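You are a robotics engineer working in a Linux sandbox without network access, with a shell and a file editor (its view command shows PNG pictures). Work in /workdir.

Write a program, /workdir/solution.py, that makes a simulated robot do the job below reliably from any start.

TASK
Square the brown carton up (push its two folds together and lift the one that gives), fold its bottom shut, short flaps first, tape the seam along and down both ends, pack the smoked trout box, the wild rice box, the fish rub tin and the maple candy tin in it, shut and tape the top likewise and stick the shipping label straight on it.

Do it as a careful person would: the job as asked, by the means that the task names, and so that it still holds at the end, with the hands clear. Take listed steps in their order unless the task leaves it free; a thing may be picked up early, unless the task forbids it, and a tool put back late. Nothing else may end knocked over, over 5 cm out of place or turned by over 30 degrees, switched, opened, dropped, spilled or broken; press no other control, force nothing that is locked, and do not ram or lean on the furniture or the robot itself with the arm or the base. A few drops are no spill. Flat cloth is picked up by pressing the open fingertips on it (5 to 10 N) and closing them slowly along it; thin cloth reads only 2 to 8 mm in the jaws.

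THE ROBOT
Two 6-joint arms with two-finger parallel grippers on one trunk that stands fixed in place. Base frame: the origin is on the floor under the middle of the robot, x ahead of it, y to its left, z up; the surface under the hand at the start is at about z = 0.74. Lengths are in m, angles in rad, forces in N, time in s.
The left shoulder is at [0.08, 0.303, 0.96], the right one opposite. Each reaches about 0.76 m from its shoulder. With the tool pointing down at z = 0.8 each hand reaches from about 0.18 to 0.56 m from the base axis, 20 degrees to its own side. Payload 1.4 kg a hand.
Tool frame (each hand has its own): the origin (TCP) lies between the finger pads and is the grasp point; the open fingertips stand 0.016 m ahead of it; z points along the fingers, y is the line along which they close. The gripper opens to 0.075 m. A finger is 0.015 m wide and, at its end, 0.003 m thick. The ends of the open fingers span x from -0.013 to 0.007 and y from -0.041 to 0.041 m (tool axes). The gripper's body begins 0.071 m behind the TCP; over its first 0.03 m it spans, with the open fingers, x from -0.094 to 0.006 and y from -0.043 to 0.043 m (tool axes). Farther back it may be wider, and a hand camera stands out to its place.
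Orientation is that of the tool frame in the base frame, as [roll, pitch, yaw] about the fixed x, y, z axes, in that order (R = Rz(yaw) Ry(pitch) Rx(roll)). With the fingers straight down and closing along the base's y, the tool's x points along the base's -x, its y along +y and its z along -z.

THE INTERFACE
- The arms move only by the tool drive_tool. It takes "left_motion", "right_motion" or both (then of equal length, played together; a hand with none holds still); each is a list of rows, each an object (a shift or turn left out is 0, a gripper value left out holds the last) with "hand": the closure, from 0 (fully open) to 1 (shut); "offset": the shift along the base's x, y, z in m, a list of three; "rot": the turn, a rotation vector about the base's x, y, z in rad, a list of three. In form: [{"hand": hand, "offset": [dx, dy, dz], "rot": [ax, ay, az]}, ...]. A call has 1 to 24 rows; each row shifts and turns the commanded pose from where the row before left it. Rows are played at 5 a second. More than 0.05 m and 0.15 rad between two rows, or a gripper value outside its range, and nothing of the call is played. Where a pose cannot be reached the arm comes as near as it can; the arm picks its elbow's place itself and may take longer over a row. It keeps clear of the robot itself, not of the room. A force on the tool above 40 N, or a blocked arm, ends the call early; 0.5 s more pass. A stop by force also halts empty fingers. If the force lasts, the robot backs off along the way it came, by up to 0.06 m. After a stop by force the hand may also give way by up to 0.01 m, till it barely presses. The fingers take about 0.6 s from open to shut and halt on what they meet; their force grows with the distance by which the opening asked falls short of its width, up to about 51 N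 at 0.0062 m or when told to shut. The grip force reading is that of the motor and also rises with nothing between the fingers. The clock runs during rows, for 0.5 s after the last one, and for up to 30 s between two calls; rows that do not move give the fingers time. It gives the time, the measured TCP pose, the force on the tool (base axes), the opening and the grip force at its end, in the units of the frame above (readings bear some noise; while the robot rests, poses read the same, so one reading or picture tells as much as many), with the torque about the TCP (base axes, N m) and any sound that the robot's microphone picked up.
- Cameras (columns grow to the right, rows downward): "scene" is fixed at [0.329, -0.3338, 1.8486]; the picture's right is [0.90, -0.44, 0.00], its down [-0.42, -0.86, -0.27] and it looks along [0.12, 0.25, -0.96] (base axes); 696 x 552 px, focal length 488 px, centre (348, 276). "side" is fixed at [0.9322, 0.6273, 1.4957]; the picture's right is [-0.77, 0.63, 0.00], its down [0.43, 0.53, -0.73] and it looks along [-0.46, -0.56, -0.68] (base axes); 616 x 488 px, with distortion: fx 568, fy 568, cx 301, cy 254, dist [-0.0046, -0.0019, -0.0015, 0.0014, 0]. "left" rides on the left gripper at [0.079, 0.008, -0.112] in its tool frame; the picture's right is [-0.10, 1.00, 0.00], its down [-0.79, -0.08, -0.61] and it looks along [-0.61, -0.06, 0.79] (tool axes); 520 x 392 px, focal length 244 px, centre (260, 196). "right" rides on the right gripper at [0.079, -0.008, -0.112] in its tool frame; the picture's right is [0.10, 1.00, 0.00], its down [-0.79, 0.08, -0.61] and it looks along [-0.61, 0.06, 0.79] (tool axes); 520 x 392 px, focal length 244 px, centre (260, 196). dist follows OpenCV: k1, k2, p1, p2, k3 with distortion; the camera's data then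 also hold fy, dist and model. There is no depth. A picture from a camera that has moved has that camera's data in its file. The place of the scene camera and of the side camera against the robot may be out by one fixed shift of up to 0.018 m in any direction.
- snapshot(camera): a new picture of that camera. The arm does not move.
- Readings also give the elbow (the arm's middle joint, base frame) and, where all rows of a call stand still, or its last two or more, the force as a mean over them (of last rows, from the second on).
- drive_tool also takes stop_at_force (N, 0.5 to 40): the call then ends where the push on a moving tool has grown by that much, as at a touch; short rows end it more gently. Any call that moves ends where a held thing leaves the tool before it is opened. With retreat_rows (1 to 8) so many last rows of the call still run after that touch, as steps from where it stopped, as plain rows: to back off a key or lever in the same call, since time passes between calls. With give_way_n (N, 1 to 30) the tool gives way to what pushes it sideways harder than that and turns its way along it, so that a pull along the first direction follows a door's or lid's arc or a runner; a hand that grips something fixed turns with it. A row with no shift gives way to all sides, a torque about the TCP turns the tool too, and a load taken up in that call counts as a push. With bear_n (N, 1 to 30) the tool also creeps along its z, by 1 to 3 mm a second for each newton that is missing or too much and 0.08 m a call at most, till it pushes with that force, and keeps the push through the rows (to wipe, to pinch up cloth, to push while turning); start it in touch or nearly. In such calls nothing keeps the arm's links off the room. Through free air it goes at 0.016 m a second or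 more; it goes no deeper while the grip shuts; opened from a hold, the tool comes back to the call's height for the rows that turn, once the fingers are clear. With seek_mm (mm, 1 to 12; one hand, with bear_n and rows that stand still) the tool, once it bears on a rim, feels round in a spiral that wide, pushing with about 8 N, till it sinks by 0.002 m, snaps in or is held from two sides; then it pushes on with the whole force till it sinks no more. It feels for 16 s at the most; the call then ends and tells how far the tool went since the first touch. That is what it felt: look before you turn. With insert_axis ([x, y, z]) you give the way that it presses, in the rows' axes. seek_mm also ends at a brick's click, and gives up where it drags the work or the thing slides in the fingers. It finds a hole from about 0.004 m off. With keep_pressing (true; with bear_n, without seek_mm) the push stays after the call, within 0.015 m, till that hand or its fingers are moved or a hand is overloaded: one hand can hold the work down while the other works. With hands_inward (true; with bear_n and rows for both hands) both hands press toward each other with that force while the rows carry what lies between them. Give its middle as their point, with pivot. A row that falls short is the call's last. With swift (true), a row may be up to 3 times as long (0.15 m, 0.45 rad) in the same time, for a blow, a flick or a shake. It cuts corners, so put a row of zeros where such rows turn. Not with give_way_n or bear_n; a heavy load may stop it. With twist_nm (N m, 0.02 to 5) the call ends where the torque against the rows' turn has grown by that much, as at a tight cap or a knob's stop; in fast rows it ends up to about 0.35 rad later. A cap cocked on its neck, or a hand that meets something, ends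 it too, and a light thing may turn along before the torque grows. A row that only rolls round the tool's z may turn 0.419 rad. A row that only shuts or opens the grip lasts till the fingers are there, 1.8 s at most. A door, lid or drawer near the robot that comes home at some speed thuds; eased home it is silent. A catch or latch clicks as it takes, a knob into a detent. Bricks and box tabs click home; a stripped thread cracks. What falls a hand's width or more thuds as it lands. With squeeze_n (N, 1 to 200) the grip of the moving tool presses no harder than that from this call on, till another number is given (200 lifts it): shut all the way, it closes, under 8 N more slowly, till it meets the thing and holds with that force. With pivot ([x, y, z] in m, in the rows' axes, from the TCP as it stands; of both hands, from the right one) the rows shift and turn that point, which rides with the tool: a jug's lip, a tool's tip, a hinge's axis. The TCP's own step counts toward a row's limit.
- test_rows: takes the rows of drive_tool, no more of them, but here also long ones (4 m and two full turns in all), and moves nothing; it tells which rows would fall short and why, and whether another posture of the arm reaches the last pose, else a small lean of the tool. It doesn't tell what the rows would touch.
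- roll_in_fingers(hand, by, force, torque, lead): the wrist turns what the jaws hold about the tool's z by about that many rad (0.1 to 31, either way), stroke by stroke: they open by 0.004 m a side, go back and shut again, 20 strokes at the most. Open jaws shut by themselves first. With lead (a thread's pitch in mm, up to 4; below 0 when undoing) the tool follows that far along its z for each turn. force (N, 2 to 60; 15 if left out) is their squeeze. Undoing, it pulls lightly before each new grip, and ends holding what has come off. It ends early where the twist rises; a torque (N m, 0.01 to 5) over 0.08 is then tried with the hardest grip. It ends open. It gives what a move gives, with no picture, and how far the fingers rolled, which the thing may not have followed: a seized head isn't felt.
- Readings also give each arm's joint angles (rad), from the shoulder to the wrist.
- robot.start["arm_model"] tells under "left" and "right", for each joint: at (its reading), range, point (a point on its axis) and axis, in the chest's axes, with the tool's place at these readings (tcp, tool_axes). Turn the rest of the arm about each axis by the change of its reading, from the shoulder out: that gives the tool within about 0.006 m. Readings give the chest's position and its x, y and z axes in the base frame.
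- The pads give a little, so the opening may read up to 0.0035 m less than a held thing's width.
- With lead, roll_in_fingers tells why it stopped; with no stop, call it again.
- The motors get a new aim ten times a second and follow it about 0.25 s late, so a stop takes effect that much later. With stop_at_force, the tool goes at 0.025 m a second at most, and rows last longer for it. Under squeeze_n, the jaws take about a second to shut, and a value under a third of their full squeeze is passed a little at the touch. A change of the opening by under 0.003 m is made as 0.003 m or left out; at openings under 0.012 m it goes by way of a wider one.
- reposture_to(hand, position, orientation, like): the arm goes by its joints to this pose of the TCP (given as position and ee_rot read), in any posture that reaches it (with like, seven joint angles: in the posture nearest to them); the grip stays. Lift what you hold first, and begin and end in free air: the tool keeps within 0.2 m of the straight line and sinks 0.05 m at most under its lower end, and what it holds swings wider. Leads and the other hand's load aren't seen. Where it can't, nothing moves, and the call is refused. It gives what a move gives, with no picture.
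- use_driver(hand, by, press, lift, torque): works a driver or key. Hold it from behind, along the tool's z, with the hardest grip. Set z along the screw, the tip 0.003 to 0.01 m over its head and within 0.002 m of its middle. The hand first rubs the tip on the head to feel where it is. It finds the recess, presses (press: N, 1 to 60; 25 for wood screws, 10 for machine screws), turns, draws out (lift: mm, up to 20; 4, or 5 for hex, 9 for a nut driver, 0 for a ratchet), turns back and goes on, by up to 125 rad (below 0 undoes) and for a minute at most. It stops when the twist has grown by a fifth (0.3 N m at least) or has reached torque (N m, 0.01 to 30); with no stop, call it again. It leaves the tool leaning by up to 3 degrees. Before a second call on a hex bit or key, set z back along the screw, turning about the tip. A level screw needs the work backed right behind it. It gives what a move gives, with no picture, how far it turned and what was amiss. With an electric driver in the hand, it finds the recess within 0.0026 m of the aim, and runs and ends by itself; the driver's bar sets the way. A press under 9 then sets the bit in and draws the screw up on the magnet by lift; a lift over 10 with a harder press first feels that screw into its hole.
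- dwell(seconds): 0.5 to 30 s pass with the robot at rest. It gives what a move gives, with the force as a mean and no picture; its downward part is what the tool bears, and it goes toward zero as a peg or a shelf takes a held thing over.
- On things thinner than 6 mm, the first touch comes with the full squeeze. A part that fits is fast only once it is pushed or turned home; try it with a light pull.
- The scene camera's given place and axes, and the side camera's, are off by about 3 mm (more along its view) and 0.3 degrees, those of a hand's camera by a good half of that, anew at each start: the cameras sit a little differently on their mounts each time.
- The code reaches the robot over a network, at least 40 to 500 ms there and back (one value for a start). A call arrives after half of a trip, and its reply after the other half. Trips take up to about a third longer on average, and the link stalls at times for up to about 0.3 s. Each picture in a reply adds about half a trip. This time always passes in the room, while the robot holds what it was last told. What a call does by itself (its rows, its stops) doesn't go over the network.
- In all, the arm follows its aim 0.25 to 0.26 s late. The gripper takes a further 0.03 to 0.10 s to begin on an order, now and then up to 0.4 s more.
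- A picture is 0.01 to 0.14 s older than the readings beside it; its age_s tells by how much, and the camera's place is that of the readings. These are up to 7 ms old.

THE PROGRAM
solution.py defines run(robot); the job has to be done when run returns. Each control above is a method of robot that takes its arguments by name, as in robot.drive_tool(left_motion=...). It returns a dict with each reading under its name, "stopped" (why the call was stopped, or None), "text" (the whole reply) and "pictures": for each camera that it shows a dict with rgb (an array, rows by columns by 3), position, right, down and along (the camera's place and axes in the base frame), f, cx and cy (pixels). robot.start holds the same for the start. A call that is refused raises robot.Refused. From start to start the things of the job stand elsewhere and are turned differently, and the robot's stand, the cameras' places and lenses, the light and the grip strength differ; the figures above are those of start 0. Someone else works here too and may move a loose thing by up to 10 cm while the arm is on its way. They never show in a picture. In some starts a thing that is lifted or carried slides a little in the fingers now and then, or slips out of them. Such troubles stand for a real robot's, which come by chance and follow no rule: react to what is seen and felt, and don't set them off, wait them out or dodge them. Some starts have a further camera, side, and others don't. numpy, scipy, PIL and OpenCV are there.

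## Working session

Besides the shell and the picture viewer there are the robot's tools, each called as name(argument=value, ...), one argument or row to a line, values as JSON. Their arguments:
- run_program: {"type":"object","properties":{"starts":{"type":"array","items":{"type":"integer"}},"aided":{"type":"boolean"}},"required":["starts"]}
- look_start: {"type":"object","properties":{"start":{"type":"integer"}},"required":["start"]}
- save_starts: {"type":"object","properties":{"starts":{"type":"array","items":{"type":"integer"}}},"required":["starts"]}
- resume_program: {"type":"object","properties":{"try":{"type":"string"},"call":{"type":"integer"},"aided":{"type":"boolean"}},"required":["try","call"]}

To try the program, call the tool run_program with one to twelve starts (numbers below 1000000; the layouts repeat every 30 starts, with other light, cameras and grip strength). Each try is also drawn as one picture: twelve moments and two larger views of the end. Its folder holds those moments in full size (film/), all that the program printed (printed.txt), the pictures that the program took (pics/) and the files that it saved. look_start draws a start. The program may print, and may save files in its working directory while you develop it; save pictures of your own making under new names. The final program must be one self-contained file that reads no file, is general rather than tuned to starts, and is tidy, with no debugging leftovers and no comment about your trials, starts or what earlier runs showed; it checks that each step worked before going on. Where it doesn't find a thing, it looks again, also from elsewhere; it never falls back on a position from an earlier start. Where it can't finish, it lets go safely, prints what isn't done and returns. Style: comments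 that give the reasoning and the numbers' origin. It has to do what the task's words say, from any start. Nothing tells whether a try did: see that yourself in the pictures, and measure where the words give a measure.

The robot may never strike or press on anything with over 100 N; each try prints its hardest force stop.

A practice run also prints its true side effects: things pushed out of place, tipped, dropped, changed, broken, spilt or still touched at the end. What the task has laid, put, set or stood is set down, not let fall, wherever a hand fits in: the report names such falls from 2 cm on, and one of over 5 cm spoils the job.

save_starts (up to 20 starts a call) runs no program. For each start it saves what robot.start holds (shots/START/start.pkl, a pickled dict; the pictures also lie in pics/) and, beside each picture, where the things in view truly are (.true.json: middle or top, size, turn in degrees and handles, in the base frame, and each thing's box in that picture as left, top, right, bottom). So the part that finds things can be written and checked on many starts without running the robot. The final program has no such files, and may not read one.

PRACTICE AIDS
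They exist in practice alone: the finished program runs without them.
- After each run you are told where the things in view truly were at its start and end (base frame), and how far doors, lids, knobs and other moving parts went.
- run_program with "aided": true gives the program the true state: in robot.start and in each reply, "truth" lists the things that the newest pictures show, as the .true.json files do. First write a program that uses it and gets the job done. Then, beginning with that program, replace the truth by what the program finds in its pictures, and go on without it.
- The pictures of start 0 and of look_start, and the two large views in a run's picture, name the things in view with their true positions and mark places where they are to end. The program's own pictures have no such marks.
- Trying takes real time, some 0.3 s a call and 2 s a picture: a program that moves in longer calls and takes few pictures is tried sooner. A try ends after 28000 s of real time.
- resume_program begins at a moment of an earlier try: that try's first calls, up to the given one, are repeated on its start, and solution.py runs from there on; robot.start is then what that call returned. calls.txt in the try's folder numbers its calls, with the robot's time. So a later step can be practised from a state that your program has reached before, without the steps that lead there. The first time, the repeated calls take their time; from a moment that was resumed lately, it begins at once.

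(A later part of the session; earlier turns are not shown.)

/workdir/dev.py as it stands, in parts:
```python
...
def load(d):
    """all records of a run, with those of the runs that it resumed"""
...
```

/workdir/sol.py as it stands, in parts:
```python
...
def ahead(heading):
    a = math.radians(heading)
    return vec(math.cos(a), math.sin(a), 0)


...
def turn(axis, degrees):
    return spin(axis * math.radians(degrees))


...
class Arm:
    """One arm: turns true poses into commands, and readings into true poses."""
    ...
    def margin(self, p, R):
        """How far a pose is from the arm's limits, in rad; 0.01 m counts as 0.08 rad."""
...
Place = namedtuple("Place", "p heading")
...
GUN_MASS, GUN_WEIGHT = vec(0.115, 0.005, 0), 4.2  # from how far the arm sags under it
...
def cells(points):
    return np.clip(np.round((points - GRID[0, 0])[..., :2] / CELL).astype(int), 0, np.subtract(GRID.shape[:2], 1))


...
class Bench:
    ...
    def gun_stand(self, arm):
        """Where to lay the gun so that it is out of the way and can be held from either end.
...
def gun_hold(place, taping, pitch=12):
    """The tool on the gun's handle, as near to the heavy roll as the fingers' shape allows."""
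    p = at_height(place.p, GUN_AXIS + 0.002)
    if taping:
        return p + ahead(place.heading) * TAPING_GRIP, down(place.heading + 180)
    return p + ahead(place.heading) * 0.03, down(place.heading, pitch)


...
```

run_program(
  starts=[120,92,93,94,95,97,100,101,102,105,106,107],
  aided=true,
)

```text
start 120: the program ran to its end; ended at 1299 s after 670 calls; force stops 0; side effects: none; picture: runs/115_start120/film.png
truly, at the start (base frame, m): brown carton middle [0.485, 0.089, 0.742], turned -100.0 degrees; smoked trout box middle [0.32, 0.256, 0.754], turned 103.0 degrees; brown carton inside top [0.441, 0.097, 0.823], turned -100.0 degrees; wild rice box middle [0.381, 0.427, 0.758], turned 137.0 degrees; fish rub tin middle [0.491, 0.428, 0.759], turned 173.0 degrees; maple candy tin middle [0.535, 0.305, 0.759], turned -6.0 degrees; shipping label middle [0.385, -0.496, 0.815], turned -65.0 degrees; brown carton back bottom flap middle [0.366, -0.052, 0.751], turned to 0.0 degrees (shut 90.0, open 0.0); brown carton front bottom flap middle [0.395, 0.105, 0.742], turned to 0.0 degrees (shut 90.0, open 0.0); brown carton back wall middle [0.456, -0.068, 0.751], turned to 178.0 degrees (shut 90.0, open 0.0); brown carton left bottom flap middle [0.404, 0.134, 0.748], turned to 0.0 degrees (shut 90.0, open 0.0); brown carton left wall middle [0.49, 0.119, 0.748], turned to 2.0 degrees (shut 90.0, open 0.0); brown carton back top flap middle [0.546, -0.084, 0.751], turned to 0.0 degrees (shut 90.0, open 0.0); brown carton front top flap middle [0.574, 0.073, 0.742], turned to 0.0 degrees (shut 90.0, open 0.0); brown carton left top flap middle [0.576, 0.103, 0.748], turned to 0.0 degrees (shut 90.0, open 0.0); blue tape gun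 middle [0.51, -0.295, 0.769], turned -8.0 degrees
truly, at the end (base frame, m): brown carton middle [0.528, -0.051, 0.792], turned -85.0 degrees; smoked trout box middle [0.439, -0.06, 0.757], turned 3.0 degrees; brown carton inside top [0.446, -0.058, 0.748], turned -85.0 degrees; wild rice box middle [0.44, -0.059, 0.789], turned -177.0 degrees; fish rub tin middle [0.404, 0.002, 0.767], turned 88.0 degrees; maple candy tin middle [0.486, 0.007, 0.767], turned -61.0 degrees; shipping label middle [0.415, -0.06, 0.845], turned 4.0 degrees; label feeder middle [0.409, -0.485, 0.777], turned -65.0 degrees
truly, parts that move: brown carton back bottom flap turns from 90 (shut) to 0 (open) degrees: 0 at the start, -18.6 to 90.4 on the way, 90 at the end; brown carton front bottom flap turns from 90 (shut) to 0 (open) degrees: 0 at the start, -1.3 to 90.3 on the way, 90 at the end; brown carton back wall turns from 90 (shut) to 0 (open) degrees: 178 at the start, 45 to 178 on the way, 88.2 at the end; brown carton left bottom flap turns from 90 (shut) to 0 (open) degrees: 0 at the start, -6.2 to 128.5 on the way, 89.7 at the end; brown carton left wall turns from 90 (shut) to 0 (open) degrees: 2 at the start, 2 to 135 on the way, 91.8 at the end; brown carton back top flap turns from 90 (shut) to 0 (open) degrees: 0 at the start, -1.5 to 90.3 on the way, 90.3 at the end; brown carton front top flap turns from 90 (shut) to 0 (open) degrees: 0 at the start, -2.9 to 90.4 on the way, 90.2 at the end; brown carton left top flap turns from 90 (shut) to 0 (open) degrees: 0 at the start, -5.1 to 125.1 on the way, 90 at the end
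670 ok

start 92: the program ran to its end; ended at 1355 s after 697 calls; force stops 0; side effects: none; picture: runs/115_start92/film.png
truly, at the start (base frame, m): brown carton middle [0.442, -0.006, 0.742], turned -77.0 degrees; smoked trout box middle [0.325, 0.241, 0.754], turned 119.0 degrees; brown carton inside top [0.399, -0.016, 0.823], turned -77.0 degrees; wild rice box middle [0.462, 0.411, 0.758], turned 36.0 degrees; fish rub tin middle [0.47, 0.194, 0.759], turned 95.0 degrees; maple candy tin middle [0.607, 0.275, 0.759], turned 88.0 degrees; shipping label middle [0.552, -0.555, 0.815], turned -110.0 degrees; brown carton back bottom flap middle [0.39, -0.182, 0.751], turned to 0.0 degrees (shut 90.0, open 0.0); brown carton front bottom flap middle [0.353, -0.026, 0.742], turned to 0.0 degrees (shut 90.0, open 0.0); brown carton left bottom flap middle [0.35, 0.004, 0.748], turned to 0.0 degrees (shut 90.0, open 0.0); brown carton left wall middle [0.435, 0.024, 0.748], turned to 2.0 degrees (shut 90.0, open 0.0); brown carton back wall middle [0.479, -0.161, 0.751], turned to 178.0 degrees (shut 90.0, open 0.0); brown carton left top flap middle [0.52, 0.044, 0.748], turned to 0.0 degrees (shut 90.0, open 0.0); brown carton front top flap middle [0.531, 0.015, 0.742], turned to 0.0 degrees (shut 90.0, open 0.0); brown carton back top flap middle [0.568, -0.14, 0.751], turned to 0.0 degrees (shut 90.0, open 0.0); blue tape gun middle [0.405, -0.379, 0.769], turned 1.0 degrees
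truly, at the end (base frame, m): brown carton middle [0.536, -0.11, 0.792], turned -86.0 degrees; smoked trout box middle [0.445, -0.112, 0.757], turned -177.0 degrees; brown carton inside top [0.455, -0.115, 0.748], turned -86.0 degrees; wild rice box middle [0.445, -0.112, 0.789], turned 4.0 degrees; fish rub tin middle [0.411, -0.046, 0.767], turned 10.0 degrees; maple candy tin middle [0.489, -0.038, 0.767], turned 3.0 degrees; shipping label middle [0.417, -0.119, 0.845], turned 2.0 degrees; blue tape gun middle [0.404, -0.38, 0.769], turned 0.0 degrees
truly, parts that move: brown carton back bottom flap turns from 90 (shut) to 0 (open) degrees: 0 at the start, -19.5 to 90.5 on the way, 90 at the end; brown carton front bottom flap turns from 90 (shut) to 0 (open) degrees: 0 at the start, -1.5 to 90.3 on the way, 90 at the end; brown carton left bottom flap turns from 90 (shut) to 0 (open) degrees: 0 at the start, -5.7 to 126.7 on the way, 89.7 at the end; brown carton left wall turns from 90 (shut) to 0 (open) degrees: 2 at the start, 2 to 135 on the way, 91.8 at the end; brown carton back wall turns from 90 (shut) to 0 (open) degrees: 178 at the start, 45 to 178 on the way, 88.2 at the end; brown carton left top flap turns from 90 (shut) to 0 (open) degrees: 0 at the start, -5.8 to 128.5 on the way, 89.9 at the end; brown carton front top flap turns from 90 (shut) to 0 (open) degrees: 0 at the start, -0.9 to 90.4 on the way, 90.2 at the end; brown carton back top flap turns from 90 (shut) to 0 (open) degrees: 0 at the start, -2.9 to 90.3 on the way, 90.2 at the end
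697 ok

start 93: the program ran to its end; ended at 1088 s after 604 calls; force stops 0; side effects: none; picture: runs/115_start93/film.png
truly, at the start (base frame, m): brown carton middle [0.33, 0.155, 0.742], turned -81.0 degrees; smoked trout box middle [0.346, 0.468, 0.754], turned 93.0 degrees; brown carton inside top [0.286, 0.148, 0.823], turned -81.0 degrees; wild rice box middle [0.483, 0.363, 0.758], turned -87.0 degrees; fish rub tin middle [0.587, 0.361, 0.759], turned -23.0 degrees; maple candy tin middle [0.469, 0.506, 0.759], turned 66.0 degrees; shipping label middle [0.549, -0.364, 0.815], turned -86.0 degrees; brown carton back bottom flap middle [0.265, -0.018, 0.751], turned to 0.0 degrees (shut 90.0, open 0.0); brown carton back wall middle [0.355, -0.003, 0.751], turned to 178.0 degrees (shut 90.0, open 0.0); brown carton right bottom flap middle [0.273, -0.047, 0.745], turned to -0.0 degrees (shut 90.0, open 0.0); brown carton right wall middle [0.36, -0.033, 0.745], turned to 2.0 degrees (shut 90.0, open 0.0); brown carton front bottom flap middle [0.24, 0.14, 0.742], turned to 0.0 degrees (shut 90.0, open 0.0); brown carton left bottom flap middle [0.239, 0.171, 0.748], turned to 0.0 degrees (shut 90.0, open 0.0); brown carton left wall middle [0.325, 0.184, 0.748], turned to 2.0 degrees (shut 90.0, open 0.0); brown carton back top flap middle [0.445, 0.011, 0.751], turned to 0.0 degrees (shut 90.0, open 0.0); brown carton right top flap middle [0.446, -0.019, 0.745], turned to -0.0 degrees (shut 90.0, open 0.0)
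truly, at the end (base frame, m): brown carton middle [0.525, 0.045, 0.792], turned -85.0 degrees; smoked trout box middle [0.437, 0.04, 0.757], turned 6.0 degrees; brown carton inside top [0.443, 0.039, 0.748], turned -85.0 degrees; wild rice box middle [0.439, 0.043, 0.789], turned -175.0 degrees; fish rub tin middle [0.398, 0.102, 0.767], turned -119.0 degrees; maple candy tin middle [0.479, 0.116, 0.767], turned -18.0 degrees; shipping label middle [0.41, 0.035, 0.845], turned 3.0 degrees
truly, parts that move: brown carton back bottom flap turns from 90 (shut) to 0 (open) degrees: 0 at the start, -19.3 to 90.6 on the way, 90 at the end; brown carton back wall turns from 90 (shut) to 0 (open) degrees: 178 at the start, 45 to 178 on the way, 88.3 at the end; brown carton right bottom flap turns from 90 (shut) to 0 (open) degrees: -0 at the start, -0.3 to 156 on the way, 89.8 at the end; brown carton right wall turns from 90 (shut) to 0 (open) degrees: 2 at the start, 2 to 135 on the way, 91.7 at the end; brown carton front bottom flap turns from 90 (shut) to 0 (open) degrees: 0 at the start, -1 to 90.3 on the way, 90 at the end; brown carton left bottom flap turns from 90 (shut) to 0 (open) degrees: 0 at the start, -6.2 to 128.3 on the way, 89.7 at the end; brown carton left wall turns from 90 (shut) to 0 (open) degrees: 2 at the start, 2 to 135 on the way, 91.7 at the end; brown carton back top flap turns from 90 (shut) to 0 (open) degrees: 0 at the start, -3.1 to 90.3 on the way, 90.3 at the end
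604 ok

start 94: the program ran to its end; ended at 1168 s after 595 calls; force stops 0; side effects: none; picture: runs/115_start94/film.png
truly, at the start (base frame, m): brown carton middle [0.456, 0.113, 0.742], turned -69.0 degrees; smoked trout box middle [0.378, 0.35, 0.754], turned -134.0 degrees; brown carton inside top [0.414, 0.097, 0.823], turned -69.0 degrees; wild rice box middle [0.607, 0.438, 0.758], turned 165.0 degrees; fish rub tin middle [0.671, 0.315, 0.759], turned 22.0 degrees; maple candy tin middle [0.566, 0.336, 0.759], turned 69.0 degrees; shipping label middle [0.581, -0.513, 0.815], turned -94.0 degrees; brown carton back bottom flap middle [0.429, -0.069, 0.751], turned to 0.0 degrees (shut 90.0, open 0.0); brown carton front bottom flap middle [0.371, 0.08, 0.742], turned to 0.0 degrees (shut 90.0, open 0.0); brown carton left bottom flap middle [0.363, 0.109, 0.748], turned to 0.0 degrees (shut 90.0, open 0.0); brown carton right bottom flap middle [0.444, -0.096, 0.745], turned to -0.0 degrees (shut 90.0, open 0.0); brown carton back wall middle [0.514, -0.036, 0.751], turned to 178.0 degrees (shut 90.0, open 0.0); brown carton left wall middle [0.445, 0.141, 0.748], turned to 2.0 degrees (shut 90.0, open 0.0); brown carton right wall middle [0.525, -0.064, 0.745], turned to 2.0 degrees (shut 90.0, open 0.0); brown carton left top flap middle [0.526, 0.173, 0.748], turned to 0.0 degrees (shut 90.0, open 0.0); brown carton front top flap middle [0.541, 0.146, 0.742], turned to 0.0 degrees (shut 90.0, open 0.0)
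truly, at the end (base frame, m): brown carton middle [0.531, -0.046, 0.792], turned -84.0 degrees; smoked trout box middle [0.441, -0.054, 0.757], turned -175.0 degrees; brown carton inside top [0.449, -0.054, 0.748], turned -84.0 degrees; wild rice box middle [0.441, -0.052, 0.789], turned -172.0 degrees; fish rub tin middle [0.403, 0.009, 0.767], turned -61.0 degrees; maple candy tin middle [0.481, 0.013, 0.767], turned -15.0 degrees; shipping label middle [0.409, -0.059, 0.845], turned 6.0 degrees
truly, parts that move: brown carton back bottom flap turns from 90 (shut) to 0 (open) degrees: 0 at the start, -18.2 to 90.5 on the way, 90 at the end; brown carton front bottom flap turns from 90 (shut) to 0 (open) degrees: 0 at the start, -0.9 to 90.3 on the way, 90 at the end; brown carton left bottom flap turns from 90 (shut) to 0 (open) degrees: 0 at the start, -5.8 to 129.2 on the way, 89.7 at the end; brown carton right bottom flap turns from 90 (shut) to 0 (open) degrees: -0 at the start, -0 to 155.4 on the way, 90.9 at the end; brown carton back wall turns from 90 (shut) to 0 (open) degrees: 178 at the start, 45 to 178 on the way, 88.2 at the end; brown carton left wall turns from 90 (shut) to 0 (open) degrees: 2 at the start, 2 to 135 on the way, 91.8 at the end; brown carton right wall turns from 90 (shut) to 0 (open) degrees: 2 at the start, 2 to 135 on the way, 91.8 at the end; brown carton left top flap turns from 90 (shut) to 0 (open) degrees: 0 at the start, -5.4 to 125.3 on the way, 89.9 at the end
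595 ok

start 95: the program ran to its end; ended at 1164 s after 648 calls; force stops 0; side effects: none; picture: runs/115_start95/film.png
truly, at the start (base frame, m): brown carton middle [0.498, 0.147, 0.742], turned -103.0 degrees; smoked trout box middle [0.314, 0.424, 0.754], turned 12.0 degrees; brown carton inside top [0.455, 0.157, 0.823], turned -103.0 degrees; wild rice box middle [0.476, 0.348, 0.758], turned -121.0 degrees; fish rub tin middle [0.323, 0.285, 0.759], turned -102.0 degrees; maple candy tin middle [0.31, 0.178, 0.759], turned -116.0 degrees; shipping label middle [0.365, -0.429, 0.815], turned -109.0 degrees; brown carton back bottom flap middle [0.373, 0.012, 0.751], turned to 0.0 degrees (shut 90.0, open 0.0); brown carton right bottom flap middle [0.37, -0.018, 0.745], turned to -0.0 degrees (shut 90.0, open 0.0); brown carton back wall middle [0.462, -0.009, 0.751], turned to 178.0 degrees (shut 90.0, open 0.0); brown carton left bottom flap middle [0.42, 0.196, 0.748], turned to 0.0 degrees (shut 90.0, open 0.0); brown carton right wall middle [0.455, -0.038, 0.745], turned to 2.0 degrees (shut 90.0, open 0.0); brown carton front bottom flap middle [0.409, 0.168, 0.742], turned to 0.0 degrees (shut 90.0, open 0.0); brown carton left wall middle [0.505, 0.176, 0.748], turned to 2.0 degrees (shut 90.0, open 0.0); brown carton right top flap middle [0.541, -0.058, 0.745], turned to -0.0 degrees (shut 90.0, open 0.0); brown carton back top flap middle [0.551, -0.029, 0.751], turned to 0.0 degrees (shut 90.0, open 0.0)
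truly, at the end (base frame, m): brown carton middle [0.527, 0.008, 0.792], turned -86.0 degrees; smoked trout box middle [0.437, 0.004, 0.757], turned 3.0 degrees; brown carton inside top [0.446, 0.003, 0.748], turned -86.0 degrees; wild rice box middle [0.437, 0.006, 0.789], turned -178.0 degrees; fish rub tin middle [0.403, 0.072, 0.767], turned 172.0 degrees; maple candy tin middle [0.481, 0.076, 0.767], turned 158.0 degrees; shipping label middle [0.415, 0.008, 0.845], turned 2.0 degrees; label feeder middle [0.39, -0.437, 0.777], turned -109.0 degrees
truly, parts that move: brown carton back bottom flap turns from 90 (shut) to 0 (open) degrees: 0 at the start, -20 to 90.4 on the way, 90 at the end; brown carton right bottom flap turns from 90 (shut) to 0 (open) degrees: -0 at the start, -0 to 156 on the way, 91.2 at the end; brown carton back wall turns from 90 (shut) to 0 (open) degrees: 178 at the start, 45 to 178 on the way, 88.3 at the end; brown carton left bottom flap turns from 90 (shut) to 0 (open) degrees: 0 at the start, -5.2 to 126.9 on the way, 89.7 at the end; brown carton right wall turns from 90 (shut) to 0 (open) degrees: 2 at the start, 2 to 135 on the way, 91.7 at the end; brown carton front bottom flap turns from 90 (shut) to 0 (open) degrees: 0 at the start, -1.4 to 90.3 on the way, 90 at the end; brown carton left wall turns from 90 (shut) to 0 (open) degrees: 2 at the start, 2 to 135 on the way, 91.7 at the end; brown carton right top flap turns from 90 (shut) to 0 (open) degrees: -0 at the start, -0.7 to 156.1 on the way, 95 at the end
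648 ok

start 97: the program ran to its end; ended at 1224 s after 639 calls; force stops 0; side effects: none; picture: runs/115_start97/film.png
truly, at the start (base frame, m): brown carton middle [0.429, 0.0, 0.742], turned -81.0 degrees; smoked trout box middle [0.351, 0.425, 0.754], turned -100.0 degrees; brown carton inside top [0.385, -0.006, 0.823], turned -81.0 degrees; wild rice box middle [0.614, 0.388, 0.758], turned 32.0 degrees; fish rub tin middle [0.291, 0.184, 0.759], turned -152.0 degrees; maple candy tin middle [0.405, 0.288, 0.759], turned 40.0 degrees; shipping label middle [0.381, -0.528, 0.815], turned -74.0 degrees; brown carton back bottom flap middle [0.362, -0.172, 0.751], turned to 0.0 degrees (shut 90.0, open 0.0); brown carton front bottom flap middle [0.338, -0.013, 0.742], turned to 0.0 degrees (shut 90.0, open 0.0); brown carton left bottom flap middle [0.338, 0.017, 0.748], turned to 0.0 degrees (shut 90.0, open 0.0); brown carton back wall middle [0.453, -0.158, 0.751], turned to 178.0 degrees (shut 90.0, open 0.0); brown carton left wall middle [0.424, 0.03, 0.748], turned to 2.0 degrees (shut 90.0, open 0.0); brown carton back top flap middle [0.543, -0.144, 0.751], turned to 0.0 degrees (shut 90.0, open 0.0); brown carton front top flap middle [0.519, 0.014, 0.742], turned to 0.0 degrees (shut 90.0, open 0.0); brown carton left top flap middle [0.511, 0.043, 0.748], turned to 0.0 degrees (shut 90.0, open 0.0); blue tape gun middle [0.512, -0.323, 0.769], turned -9.0 degrees
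truly, at the end (base frame, m): brown carton middle [0.528, -0.077, 0.792], turned -85.0 degrees; smoked trout box middle [0.439, -0.079, 0.757], turned -175.0 degrees; brown carton inside top [0.447, -0.083, 0.748], turned -85.0 degrees; wild rice box middle [0.436, -0.078, 0.789], turned 5.0 degrees; fish rub tin middle [0.4, -0.017, 0.767], turned 123.0 degrees; maple candy tin middle [0.484, -0.011, 0.767], turned -46.0 degrees; shipping label middle [0.414, -0.083, 0.845], turned 4.0 degrees; label feeder middle [0.406, -0.521, 0.777], turned -74.0 degrees
truly, parts that move: brown carton back bottom flap turns from 90 (shut) to 0 (open) degrees: 0 at the start, -18.9 to 90.6 on the way, 90 at the end; brown carton front bottom flap turns from 90 (shut) to 0 (open) degrees: 0 at the start, -1.5 to 90.3 on the way, 90 at the end; brown carton left bottom flap turns from 90 (shut) to 0 (open) degrees: 0 at the start, -5.9 to 128.4 on the way, 89.7 at the end; brown carton back wall turns from 90 (shut) to 0 (open) degrees: 178 at the start, 45 to 178 on the way, 88.2 at the end; brown carton left wall turns from 90 (shut) to 0 (open) degrees: 2 at the start, 2 to 135 on the way, 91.8 at the end; brown carton back top flap turns from 90 (shut) to 0 (open) degrees: 0 at the start, -3.7 to 90.3 on the way, 90.3 at the end; brown carton front top flap turns from 90 (shut) to 0 (open) degrees: 0 at the start, -1.4 to 90.4 on the way, 90.1 at the end; brown carton left top flap turns from 90 (shut) to 0 (open) degrees: 0 at the start, -5.9 to 127.4 on the way, 90 at the end
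639 ok

start 100: the program ran to its end; ended at 1480 s after 720 calls; force stops 0; side effects: none; picture: runs/115_start100/film.png
truly, at the start (base frame, m): brown carton middle [0.398, 0.083, 0.742], turned -86.0 degrees; smoked trout box middle [0.382, 0.376, 0.754], turned 40.0 degrees; brown carton inside top [0.354, 0.08, 0.823], turned -86.0 degrees; wild rice box middle [0.443, 0.26, 0.758], turned -160.0 degrees; fish rub tin middle [0.597, 0.423, 0.759], turned 168.0 degrees; maple candy tin middle [0.632, 0.305, 0.759], turned 35.0 degrees; shipping label middle [0.397, -0.43, 0.815], turned -128.0 degrees; label feeder middle [0.418, -0.446, 0.777], turned -128.0 degrees; brown carton left bottom flap middle [0.309, 0.107, 0.748], turned to 0.0 degrees (shut 90.0, open 0.0); brown carton left wall middle [0.396, 0.113, 0.748], turned to 2.0 degrees (shut 90.0, open 0.0); brown carton front bottom flap middle [0.307, 0.077, 0.742], turned to 0.0 degrees (shut 90.0, open 0.0); brown carton left top flap middle [0.484, 0.119, 0.748], turned to 0.0 degrees (shut 90.0, open 0.0); brown carton front top flap middle [0.489, 0.089, 0.742], turned to 0.0 degrees (shut 90.0, open 0.0); brown carton right bottom flap middle [0.323, -0.112, 0.745], turned to -0.0 degrees (shut 90.0, open 0.0); blue tape gun middle [0.547, -0.234, 0.769], turned 3.0 degrees; brown carton back bottom flap middle [0.317, -0.082, 0.751], turned to 0.0 degrees (shut 90.0, open 0.0)
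truly, at the end (base frame, m): brown carton middle [0.529, 0.016, 0.792], turned -85.0 degrees; smoked trout box middle [0.441, 0.011, 0.757], turned 6.0 degrees; brown carton inside top [0.448, 0.009, 0.748], turned -85.0 degrees; wild rice box middle [0.44, 0.01, 0.789], turned -175.0 degrees; fish rub tin middle [0.403, 0.075, 0.767], turned 84.0 degrees; maple candy tin middle [0.482, 0.083, 0.767], turned -49.0 degrees; shipping label middle [0.413, 0.001, 0.845], turned 3.0 degrees; label feeder middle [0.418, -0.446, 0.777], turned -128.0 degrees
truly, parts that move: brown carton left bottom flap turns from 90 (shut) to 0 (open) degrees: 0 at the start, -5.9 to 129.3 on the way, 89.7 at the end; brown carton left wall turns from 90 (shut) to 0 (open) degrees: 2 at the start, 2 to 135 on the way, 91.8 at the end; brown carton front bottom flap turns from 90 (shut) to 0 (open) degrees: 0 at the start, -0.4 to 90.3 on the way, 90 at the end; brown carton left top flap turns from 90 (shut) to 0 (open) degrees: 0 at the start, -5.7 to 125.8 on the way, 90 at the end; brown carton front top flap turns from 90 (shut) to 0 (open) degrees: 0 at the start, -3.9 to 90.4 on the way, 90.1 at the end; brown carton right bottom flap turns from 90 (shut) to 0 (open) degrees: -0 at the start, -0 to 155.5 on the way, 90.7 at the end; brown carton back bottom flap turns from 90 (shut) to 0 (open) degrees: 0 at the start, -18.9 to 90.7 on the way, 90 at the end; brown carton back wall turns from 90 (shut) to 0 (open) degrees: 178 at the start, 45 to 178 on the way, 88.2 at the end
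720 ok

start 101: the program ran to its end; ended at 1170 s after 589 calls; force stops 0; side effects: none; picture: runs/115_start101/film.png
truly, at the start (base frame, m): brown carton middle [0.405, -0.051, 0.742], turned -86.0 degrees; smoked trout box middle [0.433, 0.128, 0.754], turned -162.0 degrees; brown carton inside top [0.36, -0.054, 0.823], turned -86.0 degrees; wild rice box middle [0.492, 0.255, 0.758], turned 57.0 degrees; fish rub tin middle [0.663, 0.203, 0.759], turned -176.0 degrees; maple candy tin middle [0.591, 0.055, 0.759], turned -115.0 degrees; shipping label middle [0.423, -0.573, 0.815], turned -98.0 degrees; brown carton back bottom flap middle [0.324, -0.216, 0.751], turned to 0.0 degrees (shut 90.0, open 0.0); brown carton right bottom flap middle [0.33, -0.246, 0.745], turned to -0.0 degrees (shut 90.0, open 0.0); brown carton front bottom flap middle [0.314, -0.057, 0.742], turned to 0.0 degrees (shut 90.0, open 0.0); brown carton back wall middle [0.415, -0.21, 0.751], turned to 178.0 degrees (shut 90.0, open 0.0); brown carton left bottom flap middle [0.316, -0.026, 0.748], turned to 0.0 degrees (shut 90.0, open 0.0); brown carton left wall middle [0.403, -0.021, 0.748], turned to 2.0 degrees (shut 90.0, open 0.0); brown carton right wall middle [0.417, -0.241, 0.745], turned to 2.0 degrees (shut 90.0, open 0.0); brown carton left top flap middle [0.49, -0.015, 0.748], turned to 0.0 degrees (shut 90.0, open 0.0); brown carton back top flap middle [0.506, -0.205, 0.751], turned to 0.0 degrees (shut 90.0, open 0.0)
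truly, at the end (base frame, m): brown carton middle [0.528, -0.109, 0.792], turned -88.0 degrees; wild rice box middle [0.439, -0.106, 0.789], turned 3.0 degrees; maple candy tin middle [0.485, -0.034, 0.767], turned 150.0 degrees; shipping label middle [0.423, -0.573, 0.815], turned -98.0 degrees; blue tape gun middle [0.292, -0.417, 0.769], turned -44.0 degrees; label feeder middle [0.449, -0.577, 0.777], turned -98.0 degrees
truly, parts that move: brown carton back bottom flap turns from 90 (shut) to 0 (open) degrees: 0 at the start, -19.9 to 90.7 on the way, 90 at the end; brown carton right bottom flap turns from 90 (shut) to 0 (open) degrees: -0 at the start, -0.3 to 155.4 on the way, 90.8 at the end; brown carton front bottom flap turns from 90 (shut) to 0 (open) degrees: 0 at the start, -1.5 to 90.3 on the way, 90 at the end; brown carton back wall turns from 90 (shut) to 0 (open) degrees: 178 at the start, 45 to 178 on the way, 88.2 at the end; brown carton left bottom flap turns from 90 (shut) to 0 (open) degrees: 0 at the start, -5.9 to 127.1 on the way, 89.7 at the end; brown carton left wall turns from 90 (shut) to 0 (open) degrees: 2 at the start, 2 to 135 on the way, 91.8 at the end; brown carton right wall turns from 90 (shut) to 0 (open) degrees: 2 at the start, 2 to 135 on the way, 91.8 at the end; brown carton left top flap turns from 90 (shut) to 0 (open) degrees: 0 at the start, -5.2 to 126.2 on the way, 88.7 at the end
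587 FAILED the tape gun is out of reach @perform:2378 tape_top:2123 tape_seam:2101 use_gun:2055 lay_tape:2004 fetch_gun:1945 take_gun:1265 move_gun:1321 take_gun:1268

start 102: the program ran to its end; ended at 1410 s after 617 calls; force stops 0; side effects: none; picture: runs/115_start102/film.png
truly, at the start (base frame, m): brown carton middle [0.43, 0.05, 0.742], turned -90.0 degrees; smoked trout box middle [0.292, 0.349, 0.754], turned 48.0 degrees; brown carton inside top [0.385, 0.05, 0.823], turned -90.0 degrees; wild rice box middle [0.604, 0.256, 0.758], turned -47.0 degrees; fish rub tin middle [0.402, 0.338, 0.759], turned 66.0 degrees; maple candy tin middle [0.419, 0.21, 0.759], turned -169.0 degrees; shipping label middle [0.435, -0.48, 0.815], turned -90.0 degrees; brown carton back bottom flap middle [0.339, -0.11, 0.751], turned to 0.0 degrees (shut 90.0, open 0.0); brown carton back wall middle [0.43, -0.11, 0.751], turned to 178.0 degrees (shut 90.0, open 0.0); brown carton front bottom flap middle [0.339, 0.05, 0.742], turned to 0.0 degrees (shut 90.0, open 0.0); brown carton left bottom flap middle [0.343, 0.08, 0.748], turned to 0.0 degrees (shut 90.0, open 0.0); brown carton back top flap middle [0.521, -0.11, 0.751], turned to 0.0 degrees (shut 90.0, open 0.0); brown carton left wall middle [0.43, 0.08, 0.748], turned to 2.0 degrees (shut 90.0, open 0.0); blue tape gun middle [0.429, -0.32, 0.769], turned 0.0 degrees; brown carton front top flap middle [0.521, 0.05, 0.742], turned to 0.0 degrees (shut 90.0, open 0.0); brown carton left top flap middle [0.517, 0.08, 0.748], turned to 0.0 degrees (shut 90.0, open 0.0)
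truly, at the end (base frame, m): brown carton middle [0.531, -0.07, 0.792], turned -85.0 degrees; smoked trout box middle [0.441, -0.076, 0.757], turned 6.0 degrees; brown carton inside top [0.449, -0.077, 0.748], turned -85.0 degrees; wild rice box middle [0.442, -0.074, 0.789], turned 6.0 degrees; fish rub tin middle [0.404, -0.015, 0.767], turned -19.0 degrees; maple candy tin middle [0.481, -0.006, 0.767], turned 107.0 degrees; shipping label middle [0.408, -0.082, 0.845], turned 4.0 degrees; label feeder middle [0.461, -0.48, 0.777], turned -90.0 degrees
truly, parts that move: brown carton back bottom flap turns from 90 (shut) to 0 (open) degrees: 0 at the start, -19.6 to 90.4 on the way, 90 at the end; brown carton back wall turns from 90 (shut) to 0 (open) degrees: 178 at the start, 45 to 178 on the way, 88.2 at the end; brown carton front bottom flap turns from 90 (shut) to 0 (open) degrees: 0 at the start, -1.4 to 90.3 on the way, 90 at the end; brown carton left bottom flap turns from 90 (shut) to 0 (open) degrees: 0 at the start, -5.2 to 128.6 on the way, 89.7 at the end; brown carton back top flap turns from 90 (shut) to 0 (open) degrees: 0 at the start, -2.4 to 90.3 on the way, 90.2 at the end; brown carton left wall turns from 90 (shut) to 0 (open) degrees: 2 at the start, 2 to 135 on the way, 91.8 at the end; brown carton front top flap turns from 90 (shut) to 0 (open) degrees: 0 at the start, -1.5 to 90.5 on the way, 90.2 at the end; brown carton left top flap turns from 90 (shut) to 0 (open) degrees: 0 at the start, -5 to 127 on the way, 89.9 at the end
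617 ok

start 105: the program ran to its end; ended at 1205 s after 628 calls; force stops 0; side effects: none; picture: runs/115_start105/film.png
truly, at the start (base frame, m): brown carton middle [0.519, 0.168, 0.742], turned -77.0 degrees; smoked trout box middle [0.298, 0.294, 0.754], turned 163.0 degrees; brown carton inside top [0.476, 0.157, 0.823], turned -77.0 degrees; wild rice box middle [0.45, 0.396, 0.758], turned -53.0 degrees; fish rub tin middle [0.434, 0.513, 0.759], turned -20.0 degrees; maple candy tin middle [0.578, 0.346, 0.759], turned 176.0 degrees; shipping label middle [0.572, -0.449, 0.815], turned -114.0 degrees; brown carton left bottom flap middle [0.427, 0.177, 0.748], turned to 0.0 degrees (shut 90.0, open 0.0); brown carton back bottom flap middle [0.468, -0.009, 0.751], turned to 0.0 degrees (shut 90.0, open 0.0); brown carton front bottom flap middle [0.431, 0.146, 0.742], turned to 0.0 degrees (shut 90.0, open 0.0); brown carton left wall middle [0.512, 0.197, 0.748], turned to 2.0 degrees (shut 90.0, open 0.0); brown carton right bottom flap middle [0.478, -0.037, 0.745], turned to -0.0 degrees (shut 90.0, open 0.0); brown carton left top flap middle [0.598, 0.217, 0.748], turned to 0.0 degrees (shut 90.0, open 0.0); brown carton back wall middle [0.557, 0.012, 0.751], turned to 178.0 degrees (shut 90.0, open 0.0); brown carton right wall middle [0.564, -0.017, 0.745], turned to 2.0 degrees (shut 90.0, open 0.0); brown carton front top flap middle [0.608, 0.189, 0.742], turned to 0.0 degrees (shut 90.0, open 0.0)
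truly, at the end (base frame, m): brown carton middle [0.527, -0.012, 0.792], turned -84.0 degrees; smoked trout box middle [0.438, -0.02, 0.757], turned -172.0 degrees; brown carton inside top [0.446, -0.021, 0.748], turned -84.0 degrees; wild rice box middle [0.436, -0.021, 0.789], turned -174.0 degrees; fish rub tin middle [0.399, 0.041, 0.767], turned -104.0 degrees; maple candy tin middle [0.479, 0.052, 0.767], turned 174.0 degrees; shipping label middle [0.413, -0.028, 0.845], turned 5.0 degrees
truly, parts that move: brown carton left bottom flap turns from 90 (shut) to 0 (open) degrees: 0 at the start, -5.8 to 129.1 on the way, 89.7 at the end; brown carton back bottom flap turns from 90 (shut) to 0 (open) degrees: 0 at the start, -18.5 to 90.4 on the way, 90 at the end; brown carton front bottom flap turns from 90 (shut) to 0 (open) degrees: 0 at the start, -1.4 to 90.3 on the way, 90 at the end; brown carton left wall turns from 90 (shut) to 0 (open) degrees: 2 at the start, 2 to 135 on the way, 91.7 at the end; brown carton right bottom flap turns from 90 (shut) to 0 (open) degrees: -0 at the start, -0.3 to 156.3 on the way, 89.7 at the end; brown carton left top flap turns from 90 (shut) to 0 (open) degrees: 0 at the start, -5.3 to 125.5 on the way, 89.8 at the end; brown carton back wall turns from 90 (shut) to 0 (open) degrees: 178 at the start, 45 to 178 on the way, 88.3 at the end; brown carton right wall turns from 90 (shut) to 0 (open) degrees: 2 at the start, 2 to 135 on the way, 91.7 at the end
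628 ok

start 106: the program ran to its end; ended at 1274 s after 610 calls; force stops 0; side effects: none; picture: runs/115_start106/film.png
truly, at the start (base frame, m): brown carton middle [0.38, 0.1, 0.742], turned -90.0 degrees; smoked trout box middle [0.27, 0.33, 0.754], turned -87.0 degrees; brown carton inside top [0.335, 0.1, 0.823], turned -90.0 degrees; wild rice box middle [0.368, 0.288, 0.758], turned 86.0 degrees; fish rub tin middle [0.447, 0.401, 0.759], turned 83.0 degrees; maple candy tin middle [0.357, 0.432, 0.759], turned 81.0 degrees; shipping label middle [0.385, -0.43, 0.815], turned -90.0 degrees; label feeder middle [0.411, -0.43, 0.777], turned -90.0 degrees; blue tape gun middle [0.379, -0.27, 0.769], turned 0.0 degrees; brown carton left bottom flap middle [0.293, 0.13, 0.748], turned to 0.0 degrees (shut 90.0, open 0.0); brown carton left wall middle [0.38, 0.13, 0.748], turned to 2.0 degrees (shut 90.0, open 0.0); brown carton right bottom flap middle [0.293, -0.09, 0.745], turned to -0.0 degrees (shut 90.0, open 0.0); brown carton right wall middle [0.38, -0.09, 0.745], turned to 2.0 degrees (shut 90.0, open 0.0); brown carton front bottom flap middle [0.289, 0.1, 0.742], turned to 0.0 degrees (shut 90.0, open 0.0); brown carton left top flap middle [0.467, 0.13, 0.748], turned to 0.0 degrees (shut 90.0, open 0.0); brown carton back bottom flap middle [0.289, -0.06, 0.751], turned to 0.0 degrees (shut 90.0, open 0.0)
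truly, at the end (base frame, m): brown carton middle [0.53, -0.023, 0.792], turned -85.0 degrees; smoked trout box middle [0.441, -0.03, 0.757], turned -176.0 degrees; brown carton inside top [0.449, -0.029, 0.748], turned -85.0 degrees; wild rice box middle [0.436, -0.025, 0.789], turned 5.0 degrees; fish rub tin middle [0.404, 0.036, 0.767], turned -2.0 degrees; maple candy tin middle [0.482, 0.043, 0.767], turned -4.0 degrees; shipping label middle [0.413, -0.033, 0.845], turned 3.0 degrees; label feeder middle [0.411, -0.43, 0.777], turned -90.0 degrees
truly, parts that move: brown carton left bottom flap turns from 90 (shut) to 0 (open) degrees: 0 at the start, -5.5 to 129.7 on the way, 89.7 at the end; brown carton left wall turns from 90 (shut) to 0 (open) degrees: 2 at the start, 2 to 135 on the way, 91.9 at the end; brown carton right bottom flap turns from 90 (shut) to 0 (open) degrees: -0 at the start, -0 to 155.5 on the way, 90.1 at the end; brown carton right wall turns from 90 (shut) to 0 (open) degrees: 2 at the start, 2 to 135 on the way, 91.9 at the end; brown carton front bottom flap turns from 90 (shut) to 0 (open) degrees: 0 at the start, -1.2 to 90.3 on the way, 90 at the end; brown carton left top flap turns from 90 (shut) to 0 (open) degrees: 0 at the start, -4.9 to 125.6 on the way, 90 at the end; brown carton back bottom flap turns from 90 (shut) to 0 (open) degrees: 0 at the start, -19.5 to 90.5 on the way, 90 at the end; brown carton front top flap turns from 90 (shut) to 0 (open) degrees: 0 at the start, -1.4 to 90.4 on the way, 90.2 at the end
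610 ok

start 107: the program ran to its end; ended at 1346 s after 657 calls; force stops 0; side effects: none; picture: runs/115_start107/film.png
truly, at the start (base frame, m): brown carton middle [0.48, 0.0, 0.742], turned -90.0 degrees; smoked trout box middle [0.364, 0.272, 0.754], turned -78.0 degrees; brown carton inside top [0.435, 0.0, 0.823], turned -90.0 degrees; wild rice box middle [0.477, 0.293, 0.758], turned 51.0 degrees; fish rub tin middle [0.635, 0.278, 0.759], turned 116.0 degrees; maple candy tin middle [0.61, 0.19, 0.759], turned 130.0 degrees; shipping label middle [0.485, -0.53, 0.815], turned -90.0 degrees; brown carton back bottom flap middle [0.389, -0.16, 0.751], turned to 0.0 degrees (shut 90.0, open 0.0); brown carton front bottom flap middle [0.389, 0.0, 0.742], turned to 0.0 degrees (shut 90.0, open 0.0); brown carton back wall middle [0.48, -0.16, 0.751], turned to 178.0 degrees (shut 90.0, open 0.0); brown carton left bottom flap middle [0.393, 0.03, 0.748], turned to 0.0 degrees (shut 90.0, open 0.0); brown carton left wall middle [0.48, 0.03, 0.748], turned to 2.0 degrees (shut 90.0, open 0.0); brown carton back top flap middle [0.571, -0.16, 0.751], turned to 0.0 degrees (shut 90.0, open 0.0); blue tape gun middle [0.479, -0.369, 0.769], turned 0.0 degrees; brown carton front top flap middle [0.571, 0.0, 0.742], turned to 0.0 degrees (shut 90.0, open 0.0); brown carton left top flap middle [0.567, 0.03, 0.748], turned to 0.0 degrees (shut 90.0, open 0.0)
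truly, at the end (base frame, m): brown carton middle [0.53, -0.109, 0.792], turned -87.0 degrees; smoked trout box middle [0.441, -0.112, 0.757], turned -177.0 degrees; brown carton inside top [0.448, -0.113, 0.748], turned -87.0 degrees; wild rice box middle [0.438, -0.11, 0.789], turned 3.0 degrees; fish rub tin middle [0.406, -0.045, 0.767], turned 30.0 degrees; maple candy tin middle [0.484, -0.038, 0.767], turned 24.0 degrees; shipping label middle [0.41, -0.117, 0.845], turned 3.0 degrees; label feeder middle [0.511, -0.53, 0.777], turned -90.0 degrees
truly, parts that move: brown carton back bottom flap turns from 90 (shut) to 0 (open) degrees: 0 at the start, -19.2 to 90.4 on the way, 90 at the end; brown carton front bottom flap turns from 90 (shut) to 0 (open) degrees: 0 at the start, -0.9 to 90.3 on the way, 90 at the end; brown carton back wall turns from 90 (shut) to 0 (open) degrees: 178 at the start, 45 to 178 on the way, 88.3 at the end; brown carton left bottom flap turns from 90 (shut) to 0 (open) degrees: 0 at the start, -5.7 to 128.5 on the way, 89.7 at the end; brown carton left wall turns from 90 (shut) to 0 (open) degrees: 2 at the start, 2 to 135 on the way, 91.7 at the end; brown carton back top flap turns from 90 (shut) to 0 (open) degrees: 0 at the start, -2.4 to 90.3 on the way, 90.3 at the end; brown carton front top flap turns from 90 (shut) to 0 (open) degrees: 0 at the start, -0.5 to 90.4 on the way, 90.2 at the end; brown carton left top flap turns from 90 (shut) to 0 (open) degrees: 0 at the start, -5.3 to 126.3 on the way, 90 at the end
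657 ok
```

```bash
cd /workdir; ./st 115_101 9 | cut -c1-200 | tail -90; cat runs/115_start101/printed.txt | cut -c1-300
```

```text
564 held:1759 R[-1,-1,-1 r0] 
565 = fit_carton (445,-108 h2.2 (57.6 52.3 95 95 -2.25) 0.51) T c 446,-109,792 h2.0 t-1 w92
566 seam:1864 L[1,0,3 r1 w56.9] 
569 seam:1866 L[-2,0,9 r1 w56.4] D98 c 446,-109,792 h2.0 t-1 w92 
570 = fit_carton (444,-107 h1.8 () 0.689) T c 446,-109,792 h2.0 t-1 w92
571 = spot_gun 271,-332 h-76.1 T -
573 gun:1270 R[1,0,-1 r1 w55.2] G 272,-327,769 y-75 t0 
574 = share still_there 0.024
574 = still_there True 
575 reach:435 R[1,0,1 r0 w55.2] 
576 gun:1273 R[1,0,1 r0 w21.8] G 272,-327,769 y-75 t0 
578 gun:1277 R[5,-5,10 r2] G 213,-364,769 y-44 t0 
579 gun:1280 R[-7,4,-5 r2] 
580 gun:1280 R[-7,5,-6 r3 w54.7] 
581 gun:1281 R[-12,5,-14 r4 w54.7] 
583 gun:1256 R[-9,10,-16 r4 w54.7] c 446,-110,792 h1.8 t-1 w92 G - 
584 = spot_gun 211,-364 h-44.2 T -
585 = spot_gun 211,-363 h-44.6 T -
587 tape:2025 L[-2,3,-10 r2] G 213,-364,769 y-44 t0 
== 587 FAILED the tape gun is out of reach @perform:2378 top:2123 tape_seam:2101 use_gun:2055 lay_tape:2004 fetch_gun:1945 take_gun:126
587 FAILED the tape gun is out of reach @perform:2378 tape_top:2123 tape_seam:2101 use_gun:2055 lay_tape:2004 fetch_gun:1945 take_gun:1265 move_gun:1321 take_gun:1268
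```

```bash
cd /workdir && cat t29.py | cut -c1-220; grep -h "spot_gun" runs/11[135]_*/log.txt | awk '{print $4,$5}' | sed 's/h//; s/,/ /' | awk '$1<360 && $3<-50 {print int($1/20)*20, int($2/20)*20, int($3/10)*10}' | sort | uniq -c | sort -k1nr | head -40 | tr '\n' ';'
```

```text
import sys,glob,pickle,sol,time
from sol import *
new=Arm.margin
Arm.barred=[]
def old(self,p,R):
    q, spare = inverse(self.hand, p - self.shift, R)
    q = q - self.offsets
    p, R = forward(self.hand, q)
    for part, radius, over in ((CAMERA, 0.017, 1.04), (vec(-0.044, 0, -0.085), 0.057, 0.91)):
        x, y, z = p + R @ part
        spare = min(spare, max(x - PLATE_EDGE - radius, abs(y) - 0.453 - radius, z - over))
    return min((q - LOWEST).min(), (HIGHEST - q).min(), 8 * spare)
for f in sorted(glob.glob('v/bench_*'))[int(sys.argv[1])::2]:
    arms,bench=pickle.load(open(f,'rb')); o=[]
    for m in (old,new):
        Arm.margin=m; t=time.time()
        try: s=bench.gun_stand(arms['right']); x='%d,%d h%d'%(s.p[0]*1e3+.5,s.p[1]*1e3-.5,s.heading)
        except Failed as e: x='NONE'
        x+=' '+''.join('P' if best_hold(arms['left'],bench,g,p,True) else 'h' if best_hold(arms['left'],bench,g,p,False) else '!' for g,p in bench.goods.items())
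        o.append(x)
    print(f[8:-4],'L%d'%(int(f[12:-4])%30),o[0],'' if o[0]==o[1] else '-> '+o[1],'%.1fs'%(time.time()-t))
     17 260 -260 -80;      9 240 -180 -60;      7 240 -240 -60;      5 260 -260 -90;      5 320 -300 -70;      4 240 -260 -70;      4 260 -260 -60;      4 260 -280 -60;      4 280 -300 -70;      3 240 -260 -80;      3 240 -260 -90;      3 260 -320 -70;      3 320 -300 -60;      3 320 -320 -70;      2 220 -340 -90;      2 240 -260 -50;      2 240 -400 -90;      2 260 -260 -50;      2 260 -280 -70;      1 240 -280 -60;      1 240 -380 -90;      1 260 -280 -80;      1 320 -320 -60;
```

```bash
cd /workdir && cat > t35.py <<'E'
import sys,glob,pickle,sol,time
from sol import *
Arm.barred=[]
rng=np.random.default_rng(0); res=[]
import os
if not os.path.exists('v/stands.pkl'):
    S=[]
    for f in sorted(glob.glob('v/bench_*')):
        arms,bench=pickle.load(open(f,'rb')); bench.stand=bench.gun_stand(arms['right']); S.append((arms['right'],bench.stand,bench.gun_home,bench.inside))
    pickle.dump(S,open('v/stands.pkl','wb'))
S=pickle.load(open('v/stands.pkl','rb'))
def skewed(h,s): return h[0],turn(Z,s)@h[1]
for arm,st,home,inside in S:
  for base,kind in((st,0),(home,1)):
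    for k in range(40):
        d=ahead(rng.uniform(0,360))*0.09*math.sqrt(rng.uniform()); h=base.heading+rng.uniform(-45,45)
        com=base.p+turn(Z,base.heading)@GUN_MASS+d
        if inside[tuple(cells(com))]<0.01: continue
        g=Place(com-turn(Z,h)@GUN_MASS,h)
        fw=lambda sk:max(arm.margin(*skewed(gun_hold(g,False,p),s)) for p in range(12,41,4) for s in sk)
        tp=lambda sk:max(arm.margin(*skewed(gun_hold(g,True),s)) for s in sk)
        a=fw([0])>-0.05; b=tp((0,-4,4,-8,8,-12,12))>0.02
        c=a or fw(range(-35,36,7))>0.0; e=b or tp(range(-35,36,7))>0.02
        res.append((kind,a,a or b,c or b,a or e,c or e,*g.p[:2],h))
r=np.array(res,float)
for kind in(0,1): print(kind,(r[:,0]==kind).sum(),r[r[:,0]==kind,1:6].mean(0).round(3))
bad=r[r[:,5]==0]; print(np.round(bad[:40,[0,6,7,8]],2))
E
./py t35.py
```

```text
0 1027 [0.826 0.854 0.918 0.9   0.925]
1 1200 [0.979 0.982 0.997 0.987 0.997]
[[   0.      0.2    -0.26  -40.91]
 [   0.      0.19   -0.29  -35.66]
 [   0.      0.19   -0.22  -69.18]
 [   0.      0.17   -0.34  -45.91]
 [   0.      0.17   -0.38  -40.04]
 [   0.      0.17   -0.29  -59.8 ]
 [   0.      0.21   -0.34  -73.44]
 [   0.      0.19   -0.26  -61.4 ]
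 [   0.      0.18   -0.38  -41.96]
 [   0.      0.19   -0.3   -46.31]
 [   0.      0.18   -0.3   -61.  ]
 [   0.      0.18   -0.3   -72.43]
 [   0.      0.18   -0.28  -76.38]
 [   0.      0.17   -0.3   -56.01]
 [   0.      0.21   -0.34 -103.73]
 [   0.      0.21   -0.4   -97.49]
 [   0.      0.14   -0.36  -46.53]
 [   0.      0.15   -0.36  -51.16]
 [   0.      0.12   -0.3   -48.43]
 [   0.      0.19   -0.43  -60.52]
 [   0.      0.19   -0.36  -81.7 ]
 [   0.      0.15   -0.41  -51.6 ]
 [   0.      0.19   -0.36  -92.91]
 [   0.      0.65   -0.31 -113.93]
 [   0.      0.67   -0.34 -114.73]
 [   0.      0.13   -0.32  -30.42]
 [   0.      0.17   -0.31  -51.38]
 [   0.      0.2    -0.35  -32.78]
 [   0.      0.19   -0.38  -36.46]
 [   0.      0.18   -0.24  -47.97]
 [   0.      0.18   -0.35  -44.95]
 [   0.      0.17   -0.36  -44.28]
 [   1.      0.23   -0.34   -1.13]
 [   0.      0.2    -0.34  -31.22]
 [   0.      0.17   -0.33  -20.67]
 [   0.      0.2    -0.38  -32.33]
 [   0.      0.17   -0.35  -23.38]
 [   0.      0.19   -0.39  -23.48]
 [   0.      0.67   -0.35 -101.23]
 [   0.      0.17   -0.29  -56.46]]
```

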